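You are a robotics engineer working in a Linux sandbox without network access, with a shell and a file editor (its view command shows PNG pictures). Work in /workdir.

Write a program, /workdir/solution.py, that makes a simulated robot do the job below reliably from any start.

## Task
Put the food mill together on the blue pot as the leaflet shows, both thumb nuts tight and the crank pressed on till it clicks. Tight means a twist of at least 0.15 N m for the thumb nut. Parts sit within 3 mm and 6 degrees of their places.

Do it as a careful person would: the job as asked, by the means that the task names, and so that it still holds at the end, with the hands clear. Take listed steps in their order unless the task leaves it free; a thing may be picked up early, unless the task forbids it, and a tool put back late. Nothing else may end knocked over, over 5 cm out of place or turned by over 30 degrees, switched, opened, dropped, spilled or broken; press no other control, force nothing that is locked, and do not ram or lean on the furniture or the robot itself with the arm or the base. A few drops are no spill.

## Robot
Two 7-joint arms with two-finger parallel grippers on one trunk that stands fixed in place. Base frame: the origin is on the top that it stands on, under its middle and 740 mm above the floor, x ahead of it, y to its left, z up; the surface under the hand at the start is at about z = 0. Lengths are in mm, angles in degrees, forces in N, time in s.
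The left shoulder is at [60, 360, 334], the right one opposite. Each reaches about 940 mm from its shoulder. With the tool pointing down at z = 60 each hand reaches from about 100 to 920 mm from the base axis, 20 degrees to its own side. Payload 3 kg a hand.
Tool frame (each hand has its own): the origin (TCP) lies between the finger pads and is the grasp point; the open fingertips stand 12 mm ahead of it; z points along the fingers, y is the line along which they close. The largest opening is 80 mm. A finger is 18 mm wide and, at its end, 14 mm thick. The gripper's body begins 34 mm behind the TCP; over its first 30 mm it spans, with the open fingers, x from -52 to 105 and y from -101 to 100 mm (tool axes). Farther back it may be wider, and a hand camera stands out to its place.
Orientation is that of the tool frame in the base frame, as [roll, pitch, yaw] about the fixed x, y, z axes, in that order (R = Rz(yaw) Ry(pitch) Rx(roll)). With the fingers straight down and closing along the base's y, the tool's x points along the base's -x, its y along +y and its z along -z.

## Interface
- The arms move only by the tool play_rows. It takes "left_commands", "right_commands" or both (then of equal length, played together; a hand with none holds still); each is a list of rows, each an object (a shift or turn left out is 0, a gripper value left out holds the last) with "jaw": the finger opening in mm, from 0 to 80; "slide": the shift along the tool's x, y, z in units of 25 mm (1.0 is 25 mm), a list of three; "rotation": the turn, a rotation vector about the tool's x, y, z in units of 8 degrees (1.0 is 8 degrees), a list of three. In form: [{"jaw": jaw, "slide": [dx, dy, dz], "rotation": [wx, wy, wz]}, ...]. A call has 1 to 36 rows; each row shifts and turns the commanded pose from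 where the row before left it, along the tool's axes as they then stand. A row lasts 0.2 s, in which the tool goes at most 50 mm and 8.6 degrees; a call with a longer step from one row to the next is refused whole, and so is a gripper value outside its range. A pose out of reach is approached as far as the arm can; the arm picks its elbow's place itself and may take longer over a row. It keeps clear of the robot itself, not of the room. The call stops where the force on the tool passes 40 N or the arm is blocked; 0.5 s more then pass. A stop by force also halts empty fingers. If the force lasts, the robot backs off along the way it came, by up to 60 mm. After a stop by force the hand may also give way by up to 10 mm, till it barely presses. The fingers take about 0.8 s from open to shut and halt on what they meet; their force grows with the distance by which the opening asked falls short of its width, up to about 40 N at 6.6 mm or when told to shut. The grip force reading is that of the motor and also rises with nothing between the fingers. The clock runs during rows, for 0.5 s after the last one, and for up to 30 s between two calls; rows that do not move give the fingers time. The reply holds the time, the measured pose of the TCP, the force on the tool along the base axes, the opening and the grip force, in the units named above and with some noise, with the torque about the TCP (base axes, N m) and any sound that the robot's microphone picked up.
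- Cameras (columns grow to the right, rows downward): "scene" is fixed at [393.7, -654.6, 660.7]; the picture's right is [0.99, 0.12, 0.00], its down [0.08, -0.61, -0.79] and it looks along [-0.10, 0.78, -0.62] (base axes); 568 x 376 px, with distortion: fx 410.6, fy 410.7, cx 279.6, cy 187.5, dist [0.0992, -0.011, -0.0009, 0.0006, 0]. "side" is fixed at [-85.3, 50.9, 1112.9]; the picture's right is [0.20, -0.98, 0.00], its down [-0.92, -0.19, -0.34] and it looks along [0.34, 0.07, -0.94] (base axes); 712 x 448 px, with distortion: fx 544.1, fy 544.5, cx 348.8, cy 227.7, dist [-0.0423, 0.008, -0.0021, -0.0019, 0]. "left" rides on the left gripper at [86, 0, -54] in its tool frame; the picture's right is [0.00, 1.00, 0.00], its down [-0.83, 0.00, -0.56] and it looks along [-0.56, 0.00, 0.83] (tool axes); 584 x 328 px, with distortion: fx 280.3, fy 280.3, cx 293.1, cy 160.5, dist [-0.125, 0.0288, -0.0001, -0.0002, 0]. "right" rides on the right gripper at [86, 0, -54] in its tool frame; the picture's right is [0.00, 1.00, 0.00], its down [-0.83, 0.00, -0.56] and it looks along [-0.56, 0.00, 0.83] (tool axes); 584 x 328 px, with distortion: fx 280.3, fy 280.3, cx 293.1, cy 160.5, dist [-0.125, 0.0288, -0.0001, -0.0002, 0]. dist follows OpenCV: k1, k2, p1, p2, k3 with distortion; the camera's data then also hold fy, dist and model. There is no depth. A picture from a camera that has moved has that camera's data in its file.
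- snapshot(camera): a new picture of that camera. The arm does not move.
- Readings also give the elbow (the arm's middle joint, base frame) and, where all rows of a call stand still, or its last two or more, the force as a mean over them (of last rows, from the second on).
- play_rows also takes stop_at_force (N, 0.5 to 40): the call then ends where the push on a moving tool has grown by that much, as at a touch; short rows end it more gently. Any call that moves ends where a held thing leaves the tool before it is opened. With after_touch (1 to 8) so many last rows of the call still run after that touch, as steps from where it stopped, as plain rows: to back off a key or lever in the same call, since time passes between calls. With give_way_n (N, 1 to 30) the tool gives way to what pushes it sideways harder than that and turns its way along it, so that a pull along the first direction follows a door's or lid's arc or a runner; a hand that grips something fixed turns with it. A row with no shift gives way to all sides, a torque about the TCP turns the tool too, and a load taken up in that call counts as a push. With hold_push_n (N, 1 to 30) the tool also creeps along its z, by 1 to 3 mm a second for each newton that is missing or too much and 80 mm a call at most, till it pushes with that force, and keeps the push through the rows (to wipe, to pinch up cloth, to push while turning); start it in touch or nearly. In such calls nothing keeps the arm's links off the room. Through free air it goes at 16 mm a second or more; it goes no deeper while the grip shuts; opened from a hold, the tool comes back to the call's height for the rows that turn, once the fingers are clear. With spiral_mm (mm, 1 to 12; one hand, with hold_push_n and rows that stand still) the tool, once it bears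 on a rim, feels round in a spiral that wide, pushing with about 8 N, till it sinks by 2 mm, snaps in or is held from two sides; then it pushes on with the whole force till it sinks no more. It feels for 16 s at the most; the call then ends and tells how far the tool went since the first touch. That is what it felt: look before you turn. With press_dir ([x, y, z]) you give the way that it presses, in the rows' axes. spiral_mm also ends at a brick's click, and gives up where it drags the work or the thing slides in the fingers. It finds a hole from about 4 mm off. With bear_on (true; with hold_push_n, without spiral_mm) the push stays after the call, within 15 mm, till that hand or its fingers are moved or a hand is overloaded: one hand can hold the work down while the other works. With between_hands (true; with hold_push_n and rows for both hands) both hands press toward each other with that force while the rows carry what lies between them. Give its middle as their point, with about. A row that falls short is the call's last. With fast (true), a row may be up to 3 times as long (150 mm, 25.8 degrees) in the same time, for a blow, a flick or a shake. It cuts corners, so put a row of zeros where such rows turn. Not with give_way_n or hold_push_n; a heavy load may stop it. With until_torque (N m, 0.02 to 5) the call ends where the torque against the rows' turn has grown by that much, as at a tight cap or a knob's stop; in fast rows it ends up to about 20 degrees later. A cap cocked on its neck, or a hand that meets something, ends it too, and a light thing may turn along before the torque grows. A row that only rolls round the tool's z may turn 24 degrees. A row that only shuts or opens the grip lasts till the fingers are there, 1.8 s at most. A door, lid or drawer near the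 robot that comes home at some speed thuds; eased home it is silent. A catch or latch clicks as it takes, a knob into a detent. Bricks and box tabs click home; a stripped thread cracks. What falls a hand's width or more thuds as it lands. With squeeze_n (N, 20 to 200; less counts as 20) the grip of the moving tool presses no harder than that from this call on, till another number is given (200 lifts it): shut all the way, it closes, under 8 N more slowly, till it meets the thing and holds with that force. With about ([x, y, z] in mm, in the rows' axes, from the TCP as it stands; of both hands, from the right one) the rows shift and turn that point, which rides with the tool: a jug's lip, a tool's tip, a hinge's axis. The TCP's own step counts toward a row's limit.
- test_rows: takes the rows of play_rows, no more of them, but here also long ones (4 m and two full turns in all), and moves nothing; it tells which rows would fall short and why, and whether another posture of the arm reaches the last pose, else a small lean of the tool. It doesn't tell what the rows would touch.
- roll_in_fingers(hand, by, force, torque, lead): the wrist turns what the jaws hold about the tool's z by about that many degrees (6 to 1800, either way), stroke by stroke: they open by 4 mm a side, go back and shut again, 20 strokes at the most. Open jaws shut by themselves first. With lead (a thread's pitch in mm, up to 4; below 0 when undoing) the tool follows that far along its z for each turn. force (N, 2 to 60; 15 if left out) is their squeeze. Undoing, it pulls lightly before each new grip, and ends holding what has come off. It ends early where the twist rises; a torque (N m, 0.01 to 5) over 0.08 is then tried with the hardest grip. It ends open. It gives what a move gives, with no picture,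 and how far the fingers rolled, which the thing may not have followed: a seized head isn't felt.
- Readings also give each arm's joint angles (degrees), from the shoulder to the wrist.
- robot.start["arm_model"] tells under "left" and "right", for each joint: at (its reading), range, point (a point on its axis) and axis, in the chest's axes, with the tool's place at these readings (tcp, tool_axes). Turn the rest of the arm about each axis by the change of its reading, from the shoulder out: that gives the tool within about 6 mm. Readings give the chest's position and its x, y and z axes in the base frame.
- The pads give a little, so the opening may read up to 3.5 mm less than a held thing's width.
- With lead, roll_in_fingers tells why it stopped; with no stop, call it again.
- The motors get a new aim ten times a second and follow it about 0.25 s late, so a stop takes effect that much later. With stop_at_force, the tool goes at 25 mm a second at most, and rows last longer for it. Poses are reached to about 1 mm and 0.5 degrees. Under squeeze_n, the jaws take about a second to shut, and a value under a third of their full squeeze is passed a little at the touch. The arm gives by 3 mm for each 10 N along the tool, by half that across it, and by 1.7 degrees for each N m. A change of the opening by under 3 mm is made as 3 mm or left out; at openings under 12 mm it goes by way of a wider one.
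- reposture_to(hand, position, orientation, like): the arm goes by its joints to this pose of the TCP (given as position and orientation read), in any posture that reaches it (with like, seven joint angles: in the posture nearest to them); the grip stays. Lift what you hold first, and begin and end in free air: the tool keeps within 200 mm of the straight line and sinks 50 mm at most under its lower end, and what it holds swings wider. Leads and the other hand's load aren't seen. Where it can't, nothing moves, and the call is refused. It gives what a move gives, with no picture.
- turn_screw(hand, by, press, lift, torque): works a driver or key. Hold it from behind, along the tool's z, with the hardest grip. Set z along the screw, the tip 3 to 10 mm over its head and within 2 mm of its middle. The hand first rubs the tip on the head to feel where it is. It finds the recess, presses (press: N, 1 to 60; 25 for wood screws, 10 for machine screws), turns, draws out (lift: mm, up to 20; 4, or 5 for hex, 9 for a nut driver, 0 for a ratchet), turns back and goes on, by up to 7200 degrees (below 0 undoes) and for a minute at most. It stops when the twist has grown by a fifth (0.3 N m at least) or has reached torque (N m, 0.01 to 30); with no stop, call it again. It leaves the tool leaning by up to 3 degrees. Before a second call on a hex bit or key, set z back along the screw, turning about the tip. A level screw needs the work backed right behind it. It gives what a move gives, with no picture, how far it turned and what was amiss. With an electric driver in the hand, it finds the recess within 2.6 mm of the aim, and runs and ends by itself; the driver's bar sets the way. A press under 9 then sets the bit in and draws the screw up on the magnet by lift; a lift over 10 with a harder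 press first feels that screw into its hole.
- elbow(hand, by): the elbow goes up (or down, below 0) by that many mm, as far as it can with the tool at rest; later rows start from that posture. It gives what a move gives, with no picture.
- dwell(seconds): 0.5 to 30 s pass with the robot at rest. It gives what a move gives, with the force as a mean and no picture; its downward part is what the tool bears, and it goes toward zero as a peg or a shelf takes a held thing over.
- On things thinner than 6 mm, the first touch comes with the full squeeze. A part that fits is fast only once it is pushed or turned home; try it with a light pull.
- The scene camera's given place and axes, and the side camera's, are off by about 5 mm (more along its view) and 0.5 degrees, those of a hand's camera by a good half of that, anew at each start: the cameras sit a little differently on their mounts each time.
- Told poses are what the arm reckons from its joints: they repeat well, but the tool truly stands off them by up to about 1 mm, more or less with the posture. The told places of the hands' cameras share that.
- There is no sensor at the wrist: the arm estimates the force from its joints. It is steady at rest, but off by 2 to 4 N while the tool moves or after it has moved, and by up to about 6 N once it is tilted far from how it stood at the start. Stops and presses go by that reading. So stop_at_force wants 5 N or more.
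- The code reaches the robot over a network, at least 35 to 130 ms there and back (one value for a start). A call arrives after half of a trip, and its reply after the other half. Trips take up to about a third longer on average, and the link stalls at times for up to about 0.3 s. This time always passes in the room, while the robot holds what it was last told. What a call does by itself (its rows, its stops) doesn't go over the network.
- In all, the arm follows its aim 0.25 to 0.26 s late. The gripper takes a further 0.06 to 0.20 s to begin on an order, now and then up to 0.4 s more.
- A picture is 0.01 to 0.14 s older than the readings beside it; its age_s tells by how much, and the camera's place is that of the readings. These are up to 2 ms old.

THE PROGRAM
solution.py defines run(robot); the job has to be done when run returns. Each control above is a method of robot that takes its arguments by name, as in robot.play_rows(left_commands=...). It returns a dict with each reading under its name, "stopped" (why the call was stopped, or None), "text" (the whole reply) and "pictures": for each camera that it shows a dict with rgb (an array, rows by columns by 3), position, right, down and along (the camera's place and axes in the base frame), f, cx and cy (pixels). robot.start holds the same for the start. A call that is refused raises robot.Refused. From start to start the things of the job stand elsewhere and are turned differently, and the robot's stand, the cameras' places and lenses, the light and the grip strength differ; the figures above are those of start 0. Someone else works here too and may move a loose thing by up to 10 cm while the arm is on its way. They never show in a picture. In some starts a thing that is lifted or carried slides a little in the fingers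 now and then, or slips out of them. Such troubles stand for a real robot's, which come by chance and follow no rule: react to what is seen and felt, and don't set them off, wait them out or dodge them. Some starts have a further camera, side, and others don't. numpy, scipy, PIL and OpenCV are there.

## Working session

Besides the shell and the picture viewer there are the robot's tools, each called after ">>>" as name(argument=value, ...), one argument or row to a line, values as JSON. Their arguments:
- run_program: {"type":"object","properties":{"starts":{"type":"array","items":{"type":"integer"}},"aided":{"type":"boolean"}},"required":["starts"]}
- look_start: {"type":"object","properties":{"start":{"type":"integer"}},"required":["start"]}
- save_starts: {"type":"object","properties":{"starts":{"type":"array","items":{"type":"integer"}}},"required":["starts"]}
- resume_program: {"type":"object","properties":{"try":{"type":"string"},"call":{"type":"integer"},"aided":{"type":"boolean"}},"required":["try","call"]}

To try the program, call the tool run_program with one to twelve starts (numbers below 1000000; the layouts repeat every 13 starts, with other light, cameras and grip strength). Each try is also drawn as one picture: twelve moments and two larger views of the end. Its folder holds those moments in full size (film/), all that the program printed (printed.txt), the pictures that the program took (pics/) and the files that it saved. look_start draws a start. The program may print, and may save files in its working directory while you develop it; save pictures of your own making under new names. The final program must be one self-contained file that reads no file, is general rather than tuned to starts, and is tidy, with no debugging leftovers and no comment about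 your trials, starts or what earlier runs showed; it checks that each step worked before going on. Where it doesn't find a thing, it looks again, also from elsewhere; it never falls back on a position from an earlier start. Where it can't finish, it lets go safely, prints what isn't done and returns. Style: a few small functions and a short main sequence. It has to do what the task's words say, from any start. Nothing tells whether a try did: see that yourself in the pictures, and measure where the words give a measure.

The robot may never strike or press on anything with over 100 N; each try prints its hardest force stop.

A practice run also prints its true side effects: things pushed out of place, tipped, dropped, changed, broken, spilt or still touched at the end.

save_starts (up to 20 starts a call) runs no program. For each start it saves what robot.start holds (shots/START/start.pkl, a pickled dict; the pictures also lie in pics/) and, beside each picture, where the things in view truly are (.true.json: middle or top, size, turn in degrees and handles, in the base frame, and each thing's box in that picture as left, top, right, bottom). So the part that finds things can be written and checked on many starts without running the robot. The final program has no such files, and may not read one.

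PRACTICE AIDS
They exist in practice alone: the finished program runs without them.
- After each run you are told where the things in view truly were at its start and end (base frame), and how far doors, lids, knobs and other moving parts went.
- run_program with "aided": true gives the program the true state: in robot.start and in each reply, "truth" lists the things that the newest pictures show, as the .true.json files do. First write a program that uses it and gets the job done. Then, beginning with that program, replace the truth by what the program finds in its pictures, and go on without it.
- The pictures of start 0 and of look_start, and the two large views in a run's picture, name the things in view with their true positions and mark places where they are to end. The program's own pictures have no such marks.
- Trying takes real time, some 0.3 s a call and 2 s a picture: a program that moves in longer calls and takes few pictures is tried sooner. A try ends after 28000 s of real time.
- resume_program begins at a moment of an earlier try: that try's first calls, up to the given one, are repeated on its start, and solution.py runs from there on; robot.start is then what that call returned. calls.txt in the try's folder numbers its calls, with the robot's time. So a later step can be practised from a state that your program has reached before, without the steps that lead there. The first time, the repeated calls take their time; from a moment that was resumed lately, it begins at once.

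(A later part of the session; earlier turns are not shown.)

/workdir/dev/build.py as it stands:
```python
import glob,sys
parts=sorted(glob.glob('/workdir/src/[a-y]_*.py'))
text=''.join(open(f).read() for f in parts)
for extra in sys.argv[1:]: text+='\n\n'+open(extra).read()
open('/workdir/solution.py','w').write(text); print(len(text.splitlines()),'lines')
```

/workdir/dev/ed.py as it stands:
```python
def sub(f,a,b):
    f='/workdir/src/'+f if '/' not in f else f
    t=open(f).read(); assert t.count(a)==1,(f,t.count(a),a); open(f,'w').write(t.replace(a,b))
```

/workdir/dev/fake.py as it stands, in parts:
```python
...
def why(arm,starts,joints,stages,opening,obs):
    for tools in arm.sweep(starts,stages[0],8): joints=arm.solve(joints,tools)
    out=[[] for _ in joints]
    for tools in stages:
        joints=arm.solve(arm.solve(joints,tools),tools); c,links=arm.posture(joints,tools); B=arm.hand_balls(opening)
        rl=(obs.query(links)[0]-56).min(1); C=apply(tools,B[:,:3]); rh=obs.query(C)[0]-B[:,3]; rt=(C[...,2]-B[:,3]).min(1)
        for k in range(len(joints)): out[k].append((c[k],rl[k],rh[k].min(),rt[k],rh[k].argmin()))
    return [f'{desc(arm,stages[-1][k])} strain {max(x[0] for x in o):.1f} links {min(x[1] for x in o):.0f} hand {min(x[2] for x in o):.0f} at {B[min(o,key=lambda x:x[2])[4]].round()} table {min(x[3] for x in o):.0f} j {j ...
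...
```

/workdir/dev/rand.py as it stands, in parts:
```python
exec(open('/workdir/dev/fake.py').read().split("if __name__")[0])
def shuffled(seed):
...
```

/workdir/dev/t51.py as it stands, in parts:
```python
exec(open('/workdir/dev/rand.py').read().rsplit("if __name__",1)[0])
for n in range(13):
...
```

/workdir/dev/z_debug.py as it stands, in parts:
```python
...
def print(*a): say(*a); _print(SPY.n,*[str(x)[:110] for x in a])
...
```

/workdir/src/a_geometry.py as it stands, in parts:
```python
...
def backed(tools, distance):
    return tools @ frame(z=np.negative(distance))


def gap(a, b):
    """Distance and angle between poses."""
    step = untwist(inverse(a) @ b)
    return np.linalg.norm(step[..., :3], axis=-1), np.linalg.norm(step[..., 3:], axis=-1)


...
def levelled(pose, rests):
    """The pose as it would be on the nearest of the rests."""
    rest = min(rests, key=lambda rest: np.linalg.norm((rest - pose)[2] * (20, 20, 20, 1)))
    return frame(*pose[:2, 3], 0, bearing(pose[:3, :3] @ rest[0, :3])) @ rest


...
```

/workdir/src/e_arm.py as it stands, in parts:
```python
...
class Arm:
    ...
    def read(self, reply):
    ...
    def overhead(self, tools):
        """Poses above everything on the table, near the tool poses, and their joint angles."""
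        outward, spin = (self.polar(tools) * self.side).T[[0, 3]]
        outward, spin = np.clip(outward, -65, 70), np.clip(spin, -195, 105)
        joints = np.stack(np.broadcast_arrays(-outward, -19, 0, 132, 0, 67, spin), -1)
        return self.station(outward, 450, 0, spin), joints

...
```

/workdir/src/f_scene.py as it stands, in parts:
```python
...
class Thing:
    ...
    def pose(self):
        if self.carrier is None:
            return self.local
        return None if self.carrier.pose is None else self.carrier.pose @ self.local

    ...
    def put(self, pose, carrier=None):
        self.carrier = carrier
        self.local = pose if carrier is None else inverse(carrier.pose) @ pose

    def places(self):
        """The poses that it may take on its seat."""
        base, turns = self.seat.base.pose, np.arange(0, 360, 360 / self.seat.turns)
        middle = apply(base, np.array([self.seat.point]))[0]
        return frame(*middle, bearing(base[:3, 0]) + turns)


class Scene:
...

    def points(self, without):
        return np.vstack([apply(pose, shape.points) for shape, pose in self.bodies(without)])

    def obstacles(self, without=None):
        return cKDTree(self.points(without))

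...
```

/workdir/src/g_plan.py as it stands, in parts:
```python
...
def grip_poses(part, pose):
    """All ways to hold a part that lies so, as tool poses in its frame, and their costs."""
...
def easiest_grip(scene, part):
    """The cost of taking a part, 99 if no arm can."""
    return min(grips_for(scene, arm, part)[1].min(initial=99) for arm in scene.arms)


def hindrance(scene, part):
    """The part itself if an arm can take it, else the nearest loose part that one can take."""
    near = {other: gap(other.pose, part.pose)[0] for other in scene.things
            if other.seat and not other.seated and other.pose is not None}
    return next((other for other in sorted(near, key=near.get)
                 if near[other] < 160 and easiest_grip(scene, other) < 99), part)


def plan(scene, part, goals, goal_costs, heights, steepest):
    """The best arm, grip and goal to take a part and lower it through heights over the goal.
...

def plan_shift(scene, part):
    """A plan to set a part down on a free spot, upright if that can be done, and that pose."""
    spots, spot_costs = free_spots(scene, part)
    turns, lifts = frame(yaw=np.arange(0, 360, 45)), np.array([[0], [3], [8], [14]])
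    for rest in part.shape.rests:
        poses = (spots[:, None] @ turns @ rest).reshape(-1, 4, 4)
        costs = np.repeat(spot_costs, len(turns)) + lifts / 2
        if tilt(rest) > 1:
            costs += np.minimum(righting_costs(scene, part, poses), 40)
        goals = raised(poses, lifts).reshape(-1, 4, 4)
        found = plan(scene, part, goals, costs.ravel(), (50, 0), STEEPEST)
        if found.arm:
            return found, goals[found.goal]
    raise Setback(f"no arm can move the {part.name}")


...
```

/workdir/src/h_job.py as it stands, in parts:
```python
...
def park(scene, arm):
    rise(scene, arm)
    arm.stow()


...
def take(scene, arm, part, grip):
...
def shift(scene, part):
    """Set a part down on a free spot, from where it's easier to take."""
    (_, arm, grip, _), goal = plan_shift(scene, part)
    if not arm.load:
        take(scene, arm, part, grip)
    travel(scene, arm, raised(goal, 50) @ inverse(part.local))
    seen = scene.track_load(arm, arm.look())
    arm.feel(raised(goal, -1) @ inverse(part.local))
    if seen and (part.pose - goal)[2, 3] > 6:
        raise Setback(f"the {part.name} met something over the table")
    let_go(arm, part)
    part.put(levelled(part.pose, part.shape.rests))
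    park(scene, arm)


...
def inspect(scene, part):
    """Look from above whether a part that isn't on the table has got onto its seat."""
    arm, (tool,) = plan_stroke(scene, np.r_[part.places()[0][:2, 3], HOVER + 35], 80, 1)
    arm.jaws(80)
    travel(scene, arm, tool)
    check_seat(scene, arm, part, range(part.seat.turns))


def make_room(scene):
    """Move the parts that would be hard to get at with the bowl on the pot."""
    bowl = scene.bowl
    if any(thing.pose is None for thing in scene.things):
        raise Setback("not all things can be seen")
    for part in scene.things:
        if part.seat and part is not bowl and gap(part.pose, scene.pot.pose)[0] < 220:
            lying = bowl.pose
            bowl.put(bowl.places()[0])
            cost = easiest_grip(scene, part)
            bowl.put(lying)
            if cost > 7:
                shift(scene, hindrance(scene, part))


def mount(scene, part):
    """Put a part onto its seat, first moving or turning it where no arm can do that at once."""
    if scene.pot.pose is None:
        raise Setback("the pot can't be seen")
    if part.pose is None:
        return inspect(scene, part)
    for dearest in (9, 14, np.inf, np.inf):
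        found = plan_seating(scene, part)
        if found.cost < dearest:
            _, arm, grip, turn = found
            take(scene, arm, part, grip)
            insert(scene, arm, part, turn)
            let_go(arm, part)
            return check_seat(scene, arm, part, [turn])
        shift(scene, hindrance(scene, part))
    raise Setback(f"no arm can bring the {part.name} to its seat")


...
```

```bash
cd /workdir && for s in 0 1 5 7 9 10; do echo "== $s"; grep -v "search\|fit#.*\(BOWL\|POT\|JAWS\)" runs/045_start$s/log.txt | cut -c1-170 | grep -v "fit#.* CRANK 0\|fit#.* BAR 0" ; done | head -190
```

```text
== 0
[55 79s] TEST cross bar far
[55 79s] plan cross bar shift 15.9 left (r496 z26 s-52 l0) -> (r614 z15 s-75 l0)
[63 125s]   feel False left [-0.2  0.6  0. ] F [-0.3, 2.8, 1.2]
[64 127s]   shut 23.4
[66 130s]   load [0.2, -1.5, -2.3] [0.14, 0.03, -0.02] 23.4
[67 130s] [('cross bar', [506.0, 53.0, 63.0], -80.0, 0), ('mill crank', [165.0, -17.0, 10.0], 36.0, 91)]
[69 138s]   stop: play_rows stopped in row 19 (left hand): the held thing left the tool; the commanded pose is now the
[69 138s]   heard thud
[69 138s] Setback the cross bar slipped out of the fingers
[115 204s] [('cross bar', [644.0, 620.0, 4.0], -44.0, 0), ('mill crank', [165.0, -17.0, 10.0], 36.0, 91)]
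[115 204s] TEST cross bar near
[115 204s] plan cross bar shift 10.9 left (r650 z14 s-66 l0) -> (r645 z15 s-67 l0)
[124 249s]   feel False left [ 0.5 -0.4 -0.1] F [0.0, -1.6, 0.3]
[125 250s]   shut 23.1
[127 254s]   load [1.2, 0.1, -2.4] [-0.09, 0.03, 0.03] 23.1
[128 254s] [('cross bar', [644.0, 620.0, 49.0], -45.0, 0), ('mill crank', [165.0, -17.0, 10.0], 36.0, 91)]
[130 255s]     fit#8 BAR* 0.85 d [ 0.3 -0.4 -1.3] [-0.6 -0.5  0.1] at [640.4 619.   49.3] tilt 0.8
[130 255s]     fit#9 BAR* 0.85 d [ 0.4 -0.5 -1.4] [-0.6 -0.4  0.1] at [640.5 619.   49.2] tilt 0.7
[130 255s]     fit#10 BAR* 0.85 d [ 0.3 -0.5 -1.4] [-0.9 -0.   0.1] at [640.4 618.9  49.2] tilt 0.9
[131 258s]   stop: play_rows stopped in row 12 (left hand): the force on the tool changed by as much as was asked; the 
[131 258s]   feel True left [ -0.6   0.7 -30.1] F [0.1, 0.0, -1.1]
[131 258s] Setback the cross bar met something over the table
[131 258s] plan cross bar shift 11.5 left (r645 z44 s-67 l0) -> (r658 z15 s20 l1)
[133 262s]     fit#11 BAR* 0.83 d [ 0.5  0.4 -1.6] [ 0.5 -0.7  0.1] at [640.2 620.   50.1] tilt 0.2
[133 262s]     fit#12 BAR* 0.83 d [ 0.6  0.5 -1.8] [ 0.4 -0.6  0.1] at [640.3 620.1  50. ] tilt 0.2
[133 262s]     fit#13 BAR* 0.83 d [ 0.7  0.4 -1.8] [-0.1 -1.   0.1] at [640.3 620.   49.9] tilt 0.8
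[134 269s]   stop: play_rows stopped in row 26 (left hand): the force on the tool changed by as much as was asked; the 
[134 269s]   feel True left [ 0.7 -0.2 -1. ] F [1.3, -0.3, 2.4]
[181 337s] [('cross bar', [640.0, 620.0, 4.0], 45.0, 0), ('mill crank', [165.0, -17.0, 10.0], 36.0, 91)]
[181 337s] TEST crank flat
[181 337s] plan crank shift None
[181 337s] plan crank shift 50.3 right (r369 z15 s140 l2) -> (r669 z15 s124 l2)
[191 384s]   feel False left [-0.4  1.2  0.1] F [-2.4, 0.8, 2.0]
[192 386s]   shut 4.3
[194 389s]   load [-2.1, 1.7, -1.0] [-0.27, -0.39, -0.04] 4.3
[195 389s] [('cross bar', [640.0, 620.0, 4.0], 45.0, 0), ('mill crank', [165.0, -20.0, 55.0], 36.0, 91)]
[199 398s]     fit#17 CRANK* 0.73 d [-0.6 -0.6 -0.3] [-0.9  0.8  0.5] at [399.3 199.1  59. ] tilt 90.1
[199 398s]     fit#18 CRANK* 0.74 d [-0.6 -0.6 -0.4] [-1.   0.8  0.5] at [399.3 199.   58.9] tilt 90.0
[199 398s]     fit#19 CRANK* 0.77 d [-0.7 -1.  -3.7] [-1.6 -2.   0.7] at [399.2 198.6  55.6] tilt 89.4
[200 405s]   feel False left [ 0.2 -0.8 -0.9] F [0.1, 1.5, 1.0]
[206 418s] believed [399.8 200.8   9.6] 0.007703614503274001
[206 418s] [('cross bar', [640.0, 620.0, 4.0], 45.0, 0), ('mill crank', [431.0, 181.0, 10.0], 0.0, 91)]
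[206 418s] END real 463 cpu 148
== 1
[55 78s] TEST cross bar rolled
[55 78s] plan cross bar shift 18.4 left (r572 z24 s-28 l0) -> (r778 z24 s-48 l0)
[65 125s]   feel False left [ 1.  -0.3 -0.5] F [-2.9, -1.9, 2.6]
[66 127s]   shut 24.6
[68 130s]   load [-1.1, -2.2, -2.9] [0.2, -0.23, 0.06] 24.6
[69 130s] [('cross bar', [405.0, -90.0, 61.0], -79.0, 0), ('mill crank', [304.0, -183.0, 10.0], 0.0, 91)]
[71 133s]     fit#5 BAR* 0.81 d [ 0.7 -2.1 -0.8] [-0.4 -1.5 -0.4] at [ 640.5 -162.6   63.8] tilt 1.7
[71 133s]     fit#6 BAR* 0.83 d [ 0.8 -2.9 -1.2] [-0.1 -1.8 -0.3] at [ 640.6 -163.4   63.3] tilt 1.9
[71 133s]     fit#7 BAR* 0.85 d [ 0.9 -3.  -1.3] [-0.1 -2.4 -0.3] at [ 640.7 -163.6   63.3] tilt 2.5
[72 139s]   feel False left [-0.2 -0.3  0.6] F [0.4, -1.5, 2.0]
[78 154s] believed [ 640.2 -159.7   14. ] 90.12888498363922
[78 154s] [('cross bar', [637.0, -158.0, 4.0], -90.0, 0), ('mill crank', [304.0, -183.0, 10.0], 0.0, 91)]
[78 154s] TEST cross bar far
[78 154s] plan cross bar shift 11.6 right (r640 z26 s65 l0) -> (r640 z15 s65 l0)
[88 172s]   feel False left [ 0.2 -0.2 -0.3] F [1.0, -0.1, 0.5]
[89 173s]   shut 0.0
[89 173s] Setback the fingers missed the cross bar
[136 243s] [('cross bar', [637.0, -158.0, 4.0], -90.0, 0), ('mill crank', [304.0, -183.0, 10.0], 0.0, 91)]
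[136 243s] TEST crank flat
[136 243s] plan crank shift None
[136 243s] plan crank shift 51.3 left (r581 z15 s-115 l2) -> (r751 z15 s-79 l2)
[146 290s]   feel False left [ 1.2 -0.4 -0.2] F [0.0, -1.1, 0.7]
[147 292s]   shut 4.2
[149 295s]   load [-0.7, -1.5, -2.4] [0.11, -0.26, 0.11] 4.2
[150 295s] [('cross bar', [637.0, -158.0, 4.0], -90.0, 0), ('mill crank', [302.0, -183.0, 55.0], 0.0, 91)]
[152 297s]     fit#14 CRANK* 0.72 d [-0.4 -1.2 -0.1] [-0.8  0.1  0.2] at [ 458.6 -282.5   59.3] tilt 90.5
[152 297s]     fit#15 CRANK* 0.74 d [-0.4 -1.3 -0.2] [-1.   0.   0.2] at [ 458.6 -282.6   59.3] tilt 90.3
[152 297s]     fit#16 CRANK* 0.74 d [-0.4 -1.5 -0.3] [-1.4 -0.1  0.4] at [ 458.6 -282.9   59.2] tilt 89.9
[153 304s]   feel False left [-0.2  0.  -1.1] F [-0.4, -0.7, 1.9]
[159 318s] believed [ 460.2 -280.1    9.6] 45.0242910828701
[159 318s] [('cross bar', [637.0, -158.0, 4.0], -90.0, 0), ('mill crank', [495.0, -272.0, 10.0], 45.0, 91)]
[159 318s] END real 371 cpu 99
== 5
[55 77s] TEST cross bar far
[55 77s] plan cross bar shift 20.5 right (r694 z26 s23 l0) -> (r669 z15 s14 l0)
[65 125s]   feel False left [-0.6 -0.1 -0.4] F [1.4, -0.3, 0.0]
[66 126s]   shut 23.4
[68 130s]   load [0.0, -0.1, -1.7] [0.27, 0.06, 0.07] 23.4
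[69 130s] [('cross bar', [350.0, 200.0, 63.0], 87.0, 0), ('mill crank', [601.0, 348.0, 10.0], -30.0, 91)]
[74 140s]     fit#5 BAR* 0.80 d [ 0.1  0.6 -1.5] [ 0.4 -0.7 -0.4] at [ 640.3 -519.8   52.2] tilt 0.7
[74 140s]     fit#6 BAR* 0.81 d [-0.1  0.5 -0.6] [ 0.3 -0.2 -0.3] at [ 640.  -519.9   53. ] tilt 0.3
[74 140s]     fit#7 BAR* 0.80 d [ 0.1  0.9 -1.3] [ 2.9 -0.6 -0.4] at [ 640.2 -519.5   52.3] tilt 2.9
[75 146s]   feel False left [0.2 0.7 1.1] F [-0.2, -0.1, -0.9]
[80 159s] believed [ 639.8 -520.9    0. ] 0.1090602909319272
[80 159s] [('cross bar', [639.0, -521.0, 4.0], 0.0, 0), ('mill crank', [601.0, 348.0, 10.0], -30.0, 91)]
[80 159s] TEST cross bar near
[80 159s] plan cross bar shift 15.1 right (r578 z15 s16 l0) -> (r578 z14 s16 l0)
[88 173s]   feel False left [ 0.1 -0.1  0.1] F [-0.6, -0.1, 1.1]
[89 174s]   shut 23.1
[91 177s]   load [0.0, 1.0, -2.8] [0.0, 0.03, 0.06] 23.1
[92 177s] [('cross bar', [640.0, -522.0, 49.0], 0.0, 0), ('mill crank', [601.0, 348.0, 10.0], -30.0, 91)]
[94 178s]     fit#11 BAR* 0.82 d [ 0.1  0.2 -0.2] [ 0.2 -0.4  0.3] at [ 640.5 -519.7   49.9] tilt 0.6
[94 178s]     fit#12 BAR* 0.81 d [ 0.1  0.2 -0.2] [ 0.3 -0.4  0.3] at [ 640.5 -519.7   49.9] tilt 0.7
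[94 178s]     fit#13 BAR* 0.82 d [ 0.1  0.3 -0.3] [ 1.1 -0.4  0.3] at [ 640.5 -519.6   49.9] tilt 1.3
[95 185s]   feel False left [-0.1 -0.3 -1.5] F [0.2, -0.2, -0.6]
[100 195s] believed [ 640.2 -519.6    0. ] 0.0886532893702991
[100 195s] [('cross bar', [639.0, -520.0, 4.0], 0.0, 0), ('mill crank', [601.0, 348.0, 10.0], -30.0, 91)]
[100 195s] TEST crank flat
[100 195s] plan crank shift None
[100 195s] plan crank shift 51.9 left (r549 z15 s-31 l-2) -> (r542 z15 s-51 l-2)
[109 211s]   feel False left [ 0.2  0.4 -0.2] F [1.1, -1.7, 0.6]
[110 212s]   shut 4.2
[112 216s]   load [1.9, -0.1, -2.1] [0.1, 0.27, -0.06] 4.2
[113 216s] [('cross bar', [639.0, -520.0, 4.0], 0.0, 0), ('mill crank', [600.0, 348.0, 54.0], -30.0, 91)]
[115 217s]     fit#17 CRANK* 0.65 d [ 0.9 -1.  -0.8] [-0.8 -0.8 -0.2] at [580.2 439.5  58.6] tilt 90.9
[115 217s]     fit#18 CRANK* 0.67 d [ 1.1 -1.2 -1.2] [-1.  -0.8 -0.2] at [580.4 439.3  58.2] tilt 90.8
[115 217s]     fit#19 CRANK* 0.67 d [ 1.1 -1.3 -1.4] [-1.2 -0.5 -0.3] at [580.5 439.1  58. ] tilt 90.4
[116 224s]   feel False left [-0.2 -0.8 -1. ] F [-0.4, 0.0, 1.4]
[121 236s] believed [580.2 440.8   9.6] -45.0032482332929
[121 236s] [('cross bar', [639.0, -520.0, 4.0], 0.0, 0), ('mill crank', [587.0, 407.0, 10.0], -44.0, 91)]
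[121 236s] END real 260 cpu 52
== 7
[55 77s] TEST cross bar rolled
[55 77s] plan cross bar shift 20.8 left (r606 z24 s-43 l0) -> (r635 z24 s-24 l0)
[65 124s]   feel False left [ 0.2 -0.1  0.9] F [-1.0, -1.5, 0.3]
[66 126s]   shut 24.5
[68 129s]   load [1.5, -1.3, -2.0] [0.06, 0.2, 0.05] 24.5
[69 129s] [('cross bar', [473.0, -76.0, 62.0], -89.0, 0), ('mill crank', [122.0, -19.0, 10.0], 135.0, 91)]
[73 142s]     fit#5 BAR* 0.82 d [ 0.9  0.5 -0.5] [ 0.1 -0.2 -0.4] at [642.2 620.6  63.7] tilt 0.6
[73 142s]     fit#6 BAR* 0.83 d [ 1.1  0.6 -0.7] [ 0.2 -0.1 -0.4] at [642.5 620.7  63.5] tilt 0.5
[73 142s]     fit#7 BAR* 0.85 d [ 2.   1.  -1.3] [3.2 0.7 0. ] at [643.3 621.2  62.9] tilt 3.1
[74 148s]   feel False left [ 0.3 -0.9  0.1] F [-1.1, -3.0, 0.2]
[79 160s] believed [639.6 621.   14. ] 179.88509159974092
[79 160s] [('cross bar', [638.0, 620.0, 4.0], 0.0, 0), ('mill crank', [122.0, -19.0, 10.0], 135.0, 91)]
[79 160s] TEST cross bar far
[79 160s] plan cross bar shift 11.6 left (r700 z26 s-22 l0) -> (r700 z15 s-22 l0)
[88 175s]   feel False left [-0.4  0.2 -0. ] F [0.5, -1.1, -0.6]
[89 176s]   shut 0.0
[89 176s] Setback the fingers missed the cross bar
[135 244s] [('cross bar', [638.0, 620.0, 4.0], 0.0, 0), ('mill crank', [122.0, -19.0, 10.0], 135.0, 91)]
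[135 244s] TEST crank flat
[135 244s] plan crank shift None
[135 244s] plan crank shift 49.3 left (r399 z18 s35 l39) -> (r423 z18 s52 l39)
[145 292s]   feel False left [-0.1  0.4 -0.5] F [1.4, -1.4, -1.1]
[146 293s]   shut 4.2
[148 296s]   load [1.3, -0.2, -3.1] [0.09, 0.11, 0.19] 4.2
[149 296s] [('cross bar', [638.0, 620.0, 4.0], 0.0, 0), ('mill crank', [143.0, -39.0, 45.0], 135.0, 91)]
[151 298s]     fit#14 CRANK* 0.75 d [-0.1  0.3 -1.1] [0.2 0.4 0.4] at [339.2  20.6  58.6] tilt 90.6
[151 298s]     fit#15 CRANK* 0.75 d [-0.   0.3 -1.3] [0.5 0.3 0.5] at [339.2  20.7  58.4] tilt 90.3
[151 298s]     fit#16 CRANK* 0.75 d [-0.   0.4 -1.4] [0.5 0.4 0.5] at [339.2  20.7  58.2] tilt 90.2
[152 305s]   feel False left [ 1.2  0.7 -0. ] F [3.0, 0.4, -0.8]
[158 318s] believed [338.8  19.4   9.6] -179.67382022486527
[158 318s] [('cross bar', [638.0, 620.0, 4.0], 0.0, 0), ('mill crank', [308.0, 39.0, 10.0], 180.0, 91)]
[158 318s] END real 380 cpu 106
== 9
[55 79s] TEST cross bar far
[55 79s] plan cross bar seat None
[55 79s] plan cross bar seat None
[55 79s] Setback no arm can move the cross bar
[97 164s] [('cross bar', [321.0, 171.0, 18.0], 90.0, 0), ('mill crank', [394.0, 389.0, 10.0], -138.0, 91)]
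[97 164s] TEST cross bar near
[97 164s] plan cross bar seat None
[97 164s] plan cross bar seat None
[97 164s] Setback no arm can move the cross bar
[139 249s] [('cross bar', [321.0, 171.0, 18.0], 90.0, 0), ('mill crank', [394.0, 389.0, 10.0], -138.0, 91)]
[139 249s] TEST crank flat
[139 249s] plan crank shift None
[139 249s] plan crank shift 55.7 right (r812 z17 s157 l13) -> (r625 z17 s167 l13)
[149 298s]   feel False left [ 0.  -0.2 -0.6] F [0.1, -0.8, 3.0]
[150 299s]   shut 4.4
[151 300s]   stop: play_rows stopped in row 5 (right hand): the held thing left the tool; the commanded pose is now the
[151 300s] Setback the crank slipped out of the fingers
[198 370s] [('cross bar', [321.0, 171.0, 18.0], 90.0, 0), ('mill crank', [402.0, 380.0, 10.0], -153.0, 91)]
[198 370s] END real 433 cpu 159
== 10
[55 81s] TEST cross bar far
[55 81s] plan cross bar shift 15.9 right (r444 z26 s110 l0) -> (r765 z15 s87 l0)
[63 125s]   stop: play_rows stopped in row 12 (right hand): the force on the tool changed by as much as was asked; the
[63 125s]   feel True left [-0.4  0.  -1.7] F [1.1, 0.3, 2.2]
[64 126s]   shut 23.7
[66 130s]   load [0.9, 0.5, -1.2] [-0.15, 0.05, -0.08] 23.7
[67 130s] [('cross bar', [472.0, -461.0, 63.0], -92.0, 0), ('mill crank', [290.0, -487.0, 10.0], 174.0, 91)]
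[72 144s]     fit#5 BAR* 0.73 d [-0.4  0.4 -2.7] [-1.4 -1.7 -0. ] at [518.9 261.4  51.5] tilt 2.1
[72 144s]     fit#6 BAR* 0.74 d [-0.4  0.5 -2.8] [-1.3 -1.8 -0. ] at [518.8 261.5  51.4] tilt 2.1
[72 144s]     fit#7 BAR* 0.73 d [-0.2  0.2 -3. ] [-1.1 -2.5  0.1] at [519.1 261.2  51.2] tilt 2.6
[73 151s]   feel False left [ 0.6  0.2 -0.2] F [0.2, 1.8, -0.7]
[79 164s] believed [519.5 259.8   0. ] 134.99816914040557
[79 164s] [('cross bar', [520.0, 259.0, 4.0], -45.0, 0), ('mill crank', [290.0, -487.0, 10.0], 174.0, 91)]
[79 164s] TEST cross bar near
[79 164s] plan cross bar shift 10.6 left (r491 z14 s-31 l0) -> (r492 z14 s-31 l0)
[89 181s]   feel False left [ 0.5 -0.7  0.3] F [-0.4, -0.1, -1.1]
[90 183s]   shut 23.2
[92 187s]   load [0.0, 1.0, -2.6] [-0.19, -0.03, 0.09] 23.2
[93 187s] [('cross bar', [521.0, 258.0, 49.0], -45.0, 0), ('mill crank', [290.0, -487.0, 10.0], 174.0, 91)]
[95 188s]     fit#11 BAR* 0.86 d [ 0.1 -0.1 -0.6] [-0.3 -0.1 -0.1] at [519.6 259.7  49.7] tilt 0.2
```

```bash
cd /workdir && export OMP_NUM_THREADS=1 OPENBLAS_NUM_THREADS=1 && python - <<'E'
exec(open('dev/ed.py').read())
sub('g_plan.py','''def hindrance(scene, part):
    """The part itself if an arm can take it, else the nearest loose part that one can take."""
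    near = {other: gap(other.pose, part.pose)[0] for other in scene.things
            if other.seat and not other.seated and other.pose is not None}
    return next((other for other in sorted(near, key=near.get)
                 if near[other] < 160 and easiest_grip(scene, other) < 99), part)


''','')
sub('f_scene.py','''    def points(self, without):''','''    def loose_parts(self, near, reach):
        """The parts that lie within reach of a thing, the nearest first."""
        distances = {part: gap(part.pose, near.pose)[0] for part in self.things
                     if part.seat and part is not near and not part.seated and part.pose is not None}
        return [part for part in sorted(distances, key=distances.get) if distances[part] < reach]

    def points(self, without):''')
sub('g_plan.py','''    """A plan to set a part down on a free spot, upright if that can be done, and that pose."""''',
'''    """A plan to set a part down on a free spot, upright if that can be done; the pose in
    which to let it go, and the rest that it then comes to."""''')
sub('g_plan.py',"            return found, goals[found.goal]\n","            return found, goals[found.goal], rest\n")
sub('h_job.py',"    (_, arm, grip, _), goal = plan_shift(scene, part)","    (_, arm, grip, _), goal, rest = plan_shift(scene, part)")
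sub('h_job.py',"    part.put(levelled(part.pose, part.shape.rests))\n    park(scene, arm)\n",'''    part.put(levelled(part.pose, [rest]))
    park(scene, arm)


def uncover(scene, part):
    """Move a part's loose neighbours aside for as long as no arm can take it."""
    for other in scene.loose_parts(part, 160):
        if easiest_grip(scene, part) < 99:
            return
        if easiest_grip(scene, other) < 99:
            shift(scene, other)
''')
sub('h_job.py','''    for part in scene.things:
        if part.seat and part is not bowl and gap(part.pose, scene.pot.pose)[0] < 220:
            lying = bowl.pose
            bowl.put(bowl.places()[0])
            cost = easiest_grip(scene, part)
            bowl.put(lying)
            if cost > 7:
                shift(scene, hindrance(scene, part))
''','''    for part in scene.loose_parts(scene.pot, 220):
        lying = bowl.pose
        bowl.put(bowl.places()[0])
        hemmed_in = part is not bowl and easiest_grip(scene, part) > 7
        bowl.put(lying)
        if hemmed_in:
            uncover(scene, part)
            shift(scene, part)
''')
sub('h_job.py',"        shift(scene, hindrance(scene, part))\n","        shift(scene, part)\n")
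sub('h_job.py',"        return inspect(scene, part)\n","        return inspect(scene, part)\n    uncover(scene, part)\n")
E
awk 'length>100{print FILENAME": "FNR}' src/*.py; cat > dev/t52.py <<'E'
exec(open('/workdir/dev/rand.py').read().rsplit("if __name__",1)[0])
sc=shuffled(47); part=sc.crank
for t in (sc.bar,sc.bar_rest): t.put(None)
grips,c=grip_poses(part,part.pose); print(len(grips))
for arm in sc.arms:
    stages=backed(part.pose@grips,[[90],[50],[20],[0]]); st,j=arm.overhead(stages[0])
    txt,room=why(arm,st,j,stages,43,sc.obstacles())
    for k in np.argsort(-room)[:5]: print(arm.name,c[k].round(),txt[k])
E
python dev/t52.py
```

```text
src/f_scene.py: 95
58
left 4.0 (r667 z21 s126 l8) strain inf links 58 hand 9 at [-13. -66. -41.   7.] table 4 j [ 71.  45.   2. 106.   2.  18. 124.]
left 4.0 (r668 z20 s128 l-6) strain inf links 56 hand 11 at [  4. -26.   7.   5.] table 4 j [ 74.  47.   0.  98. -19.  34. 144.]
left 3.0 (r668 z17 s127 l8) strain 1.1 links 62 hand 5 at [-43.  -7. -63.  10.] table 3 j [ 69.  47.   3.  99.  11.  31. 116.]
left 3.0 (r669 z17 s127 l-6) strain inf links 31 hand 10 at [  2. -42. -14.   8.] table 3 j [ 72.  50.   2.  91.  -8.  45. 133.]
left 4.0 (r668 z19 s127 l1) strain inf links 76 hand 11 at [  4. -26.   7.   5.] table 3 j [ 73.  45.   0. 103. -10.  25. 136.]
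right 3.0 (r213 z17 s32 l8) strain inf links 6 hand 5 at [-43.  -7. -63.  10.] table 3 j [ 30.  13. -20. 175. -49.   0.   5.]
right 3.0 (r214 z18 s32 l16) strain inf links 29 hand -4 at [-43.  -7. -63.  10.] table 4 j [ 18.  11.  -1. 173. -38.  13.   0.]
right 3.0 (r243 z17 s225 l-8) strain inf links 22 hand -7 at [ 74.   0. -78.  10.] table 3 j [  11.   13.  -12.  171.  -50.    4. -185.]
right 2.0 (r242 z16 s225 l-1) strain inf links 3 hand -8 at [ 86.   4. -72.  10.] table 3 j [  2.  15.  10. 177.  10. -10. 127.]
right 2.0 (r242 z16 s45 l1) strain inf links 3 hand -8 at [-43.   0. -54.  10.] table 3 j [  4.  15.   5. 177.   4. -10. -48.]
```

```bash
cd /workdir && export OMP_NUM_THREADS=1 OPENBLAS_NUM_THREADS=1 && python - <<'E'
exec(open('dev/ed.py').read())
sub('f_scene.py','''        distances = {part: gap(part.pose, near.pose)[0] for part in self.things
                     if part.seat and part is not near and not part.seated and part.pose is not None}
        return [part for part in sorted(distances, key=distances.get) if distances[part] < reach]
''','''        parts = [part for part in self.things if part.seat and not part.seated and part is not near]
        distances = {part: gap(part.pose, near.pose)[0] for part in parts if part.pose is not None}
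        return [part for part in sorted(distances, key=distances.get) if distances[part] < reach]
''')
E
awk 'length>100{print FILENAME": "FNR}' src/*.py
(timeout 560 python -u dev/fake.py 0 7 12 > v/re.txt 2>&1 &) ; for s in 20 26 27; do timeout 250 python -u dev/rand.py $s $((s+1)); done > v/rd.txt 2>&1; sleep 5; cat v/re.txt v/rd.txt
```

```text
layout 0
    sieve disc seat 3.1s None
    sieve disc shift 2.6s 11.8 left (r495 z23 s47 l15) -> (r694 z23 s54 l15)
    (overhead carry) sieve disc
    (overhead carry) thumb nut
    stroke right 120 (r620 z161 s129 l-30)
    crank seat 0.4s None
    crank shift 0.7s 10.3 left (r394 z19 s-163 l-31) -> (r569 z32 s-126 l60)
layout 7
    spacer seat 13.6s 7.2 right (r257 z17 s-9 l38) -> (r577 z135 s-48 l38)
    cross bar seat 3.3s 8.1 right (r510 z26 s57 l-15) -> (r575 z147 s22 l-15)
    stroke right 80 (r667 z161 s105 l-30)
    crank seat 0.3s None
    crank shift 0.3s None
    crank shift 0.9s 12.0 right (r331 z18 s-30 l16) -> (r484 z18 s-51 l16)
    crank seat 0.6s None
    crank shift 1.8s 15.2 left (r420 z19 s-137 l-31) -> (r412 z31 s-33 l60)
layout 12
    crank seat 0.4s None
    crank shift 0.4s None
    crank shift 1.4s 10.7 left (r486 z19 s-90 l1) -> (r554 z20 s7 l1)
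    (overhead carry) crank
    crank seat 0.6s None
    crank shift 2.8s 13.6 right (r442 z19 s97 l-31) -> (r396 z31 s11 l60)
layout 20 7
    sieve disc seat 17.7s None
    sieve disc shift 4.6s 7.1 left (r678 z23 s-124 l0) -> (r488 z23 s-130 l0)
    thumb nut seat 14.4s 12.6 right (r358 z19 s100 l-30) -> (r618 z168 s6 l-30)
    thumb nut shift 5.8s 5.2 left (r392 z16 s47 l15) -> (r457 z16 s64 l15)
    thumb nut seat 22.0s 31.0 right (r640 z16 s4 l-15) -> (r617 z165 s6 l-15)
    thumb nut shift 11.4s 2.2 left (r456 z14 s-46 l0) -> (r456 z14 s-46 l0)
    thumb nut seat 22.5s 31.0 right (r640 z16 s4 l-15) -> (r617 z165 s6 l-15)
    (overhead carry) thumb nut
    stroke right 48 (r618 z161 s41 l-30)
    crank seat 0.4s None
    crank shift 0.8s 18.5 left (r275 z19 s-100 l-31) -> (r411 z32 s-56 l60)
    (overhead carry) crank
layout 26 0
    crank shift 0.4s None
    crank shift 0.9s 15.1 right (r313 z18 s-34 l16) -> (r433 z18 s-61 l16)
    sieve disc seat 3.2s None
    sieve disc shift 2.4s 10.3 left (r524 z23 s33 l8) -> (r572 z23 s14 l8)
    (overhead carry) sieve disc
    spacer seat 15.2s 6.9 right (r320 z17 s-36 l30) -> (r506 z135 s-59 l30)
    stroke left 224 (r358 z160 s111 l15)
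    thumb nut seat 21.0s 7.4 right (r340 z19 s-79 l45) -> (r591 z168 s-84 l45)
    stroke right 128 (r591 z160 s105 l-15)
    crank seat 0.5s None
    crank shift 0.7s 12.2 right (r490 z19 s117 l-31) -> (r420 z31 s109 l60)
layout 27 1
    spacer shift 6.1s 6.4 right (r632 z17 s-59 l30) -> (r599 z17 s-39 l30)
    crank seat 0.4s None
    crank shift 0.4s None
    crank shift 0.8s 15.0 right (r585 z18 s-101 l32) -> (r544 z18 s-122 l32)
    crank seat 0.7s None
    crank shift 1.6s 15.6 right (r585 z19 s148 l-31) -> (r574 z31 s153 l60)
    (overhead carry) crank
```

```bash
cd /workdir && python dev/build.py dev/z_debug.py && cp solution.py dev/sol_debug_046.py; df -h /workdir | tail -1
```

```text
1564 lines
/dev/vda        252G  7.9G   74G  10% /
```

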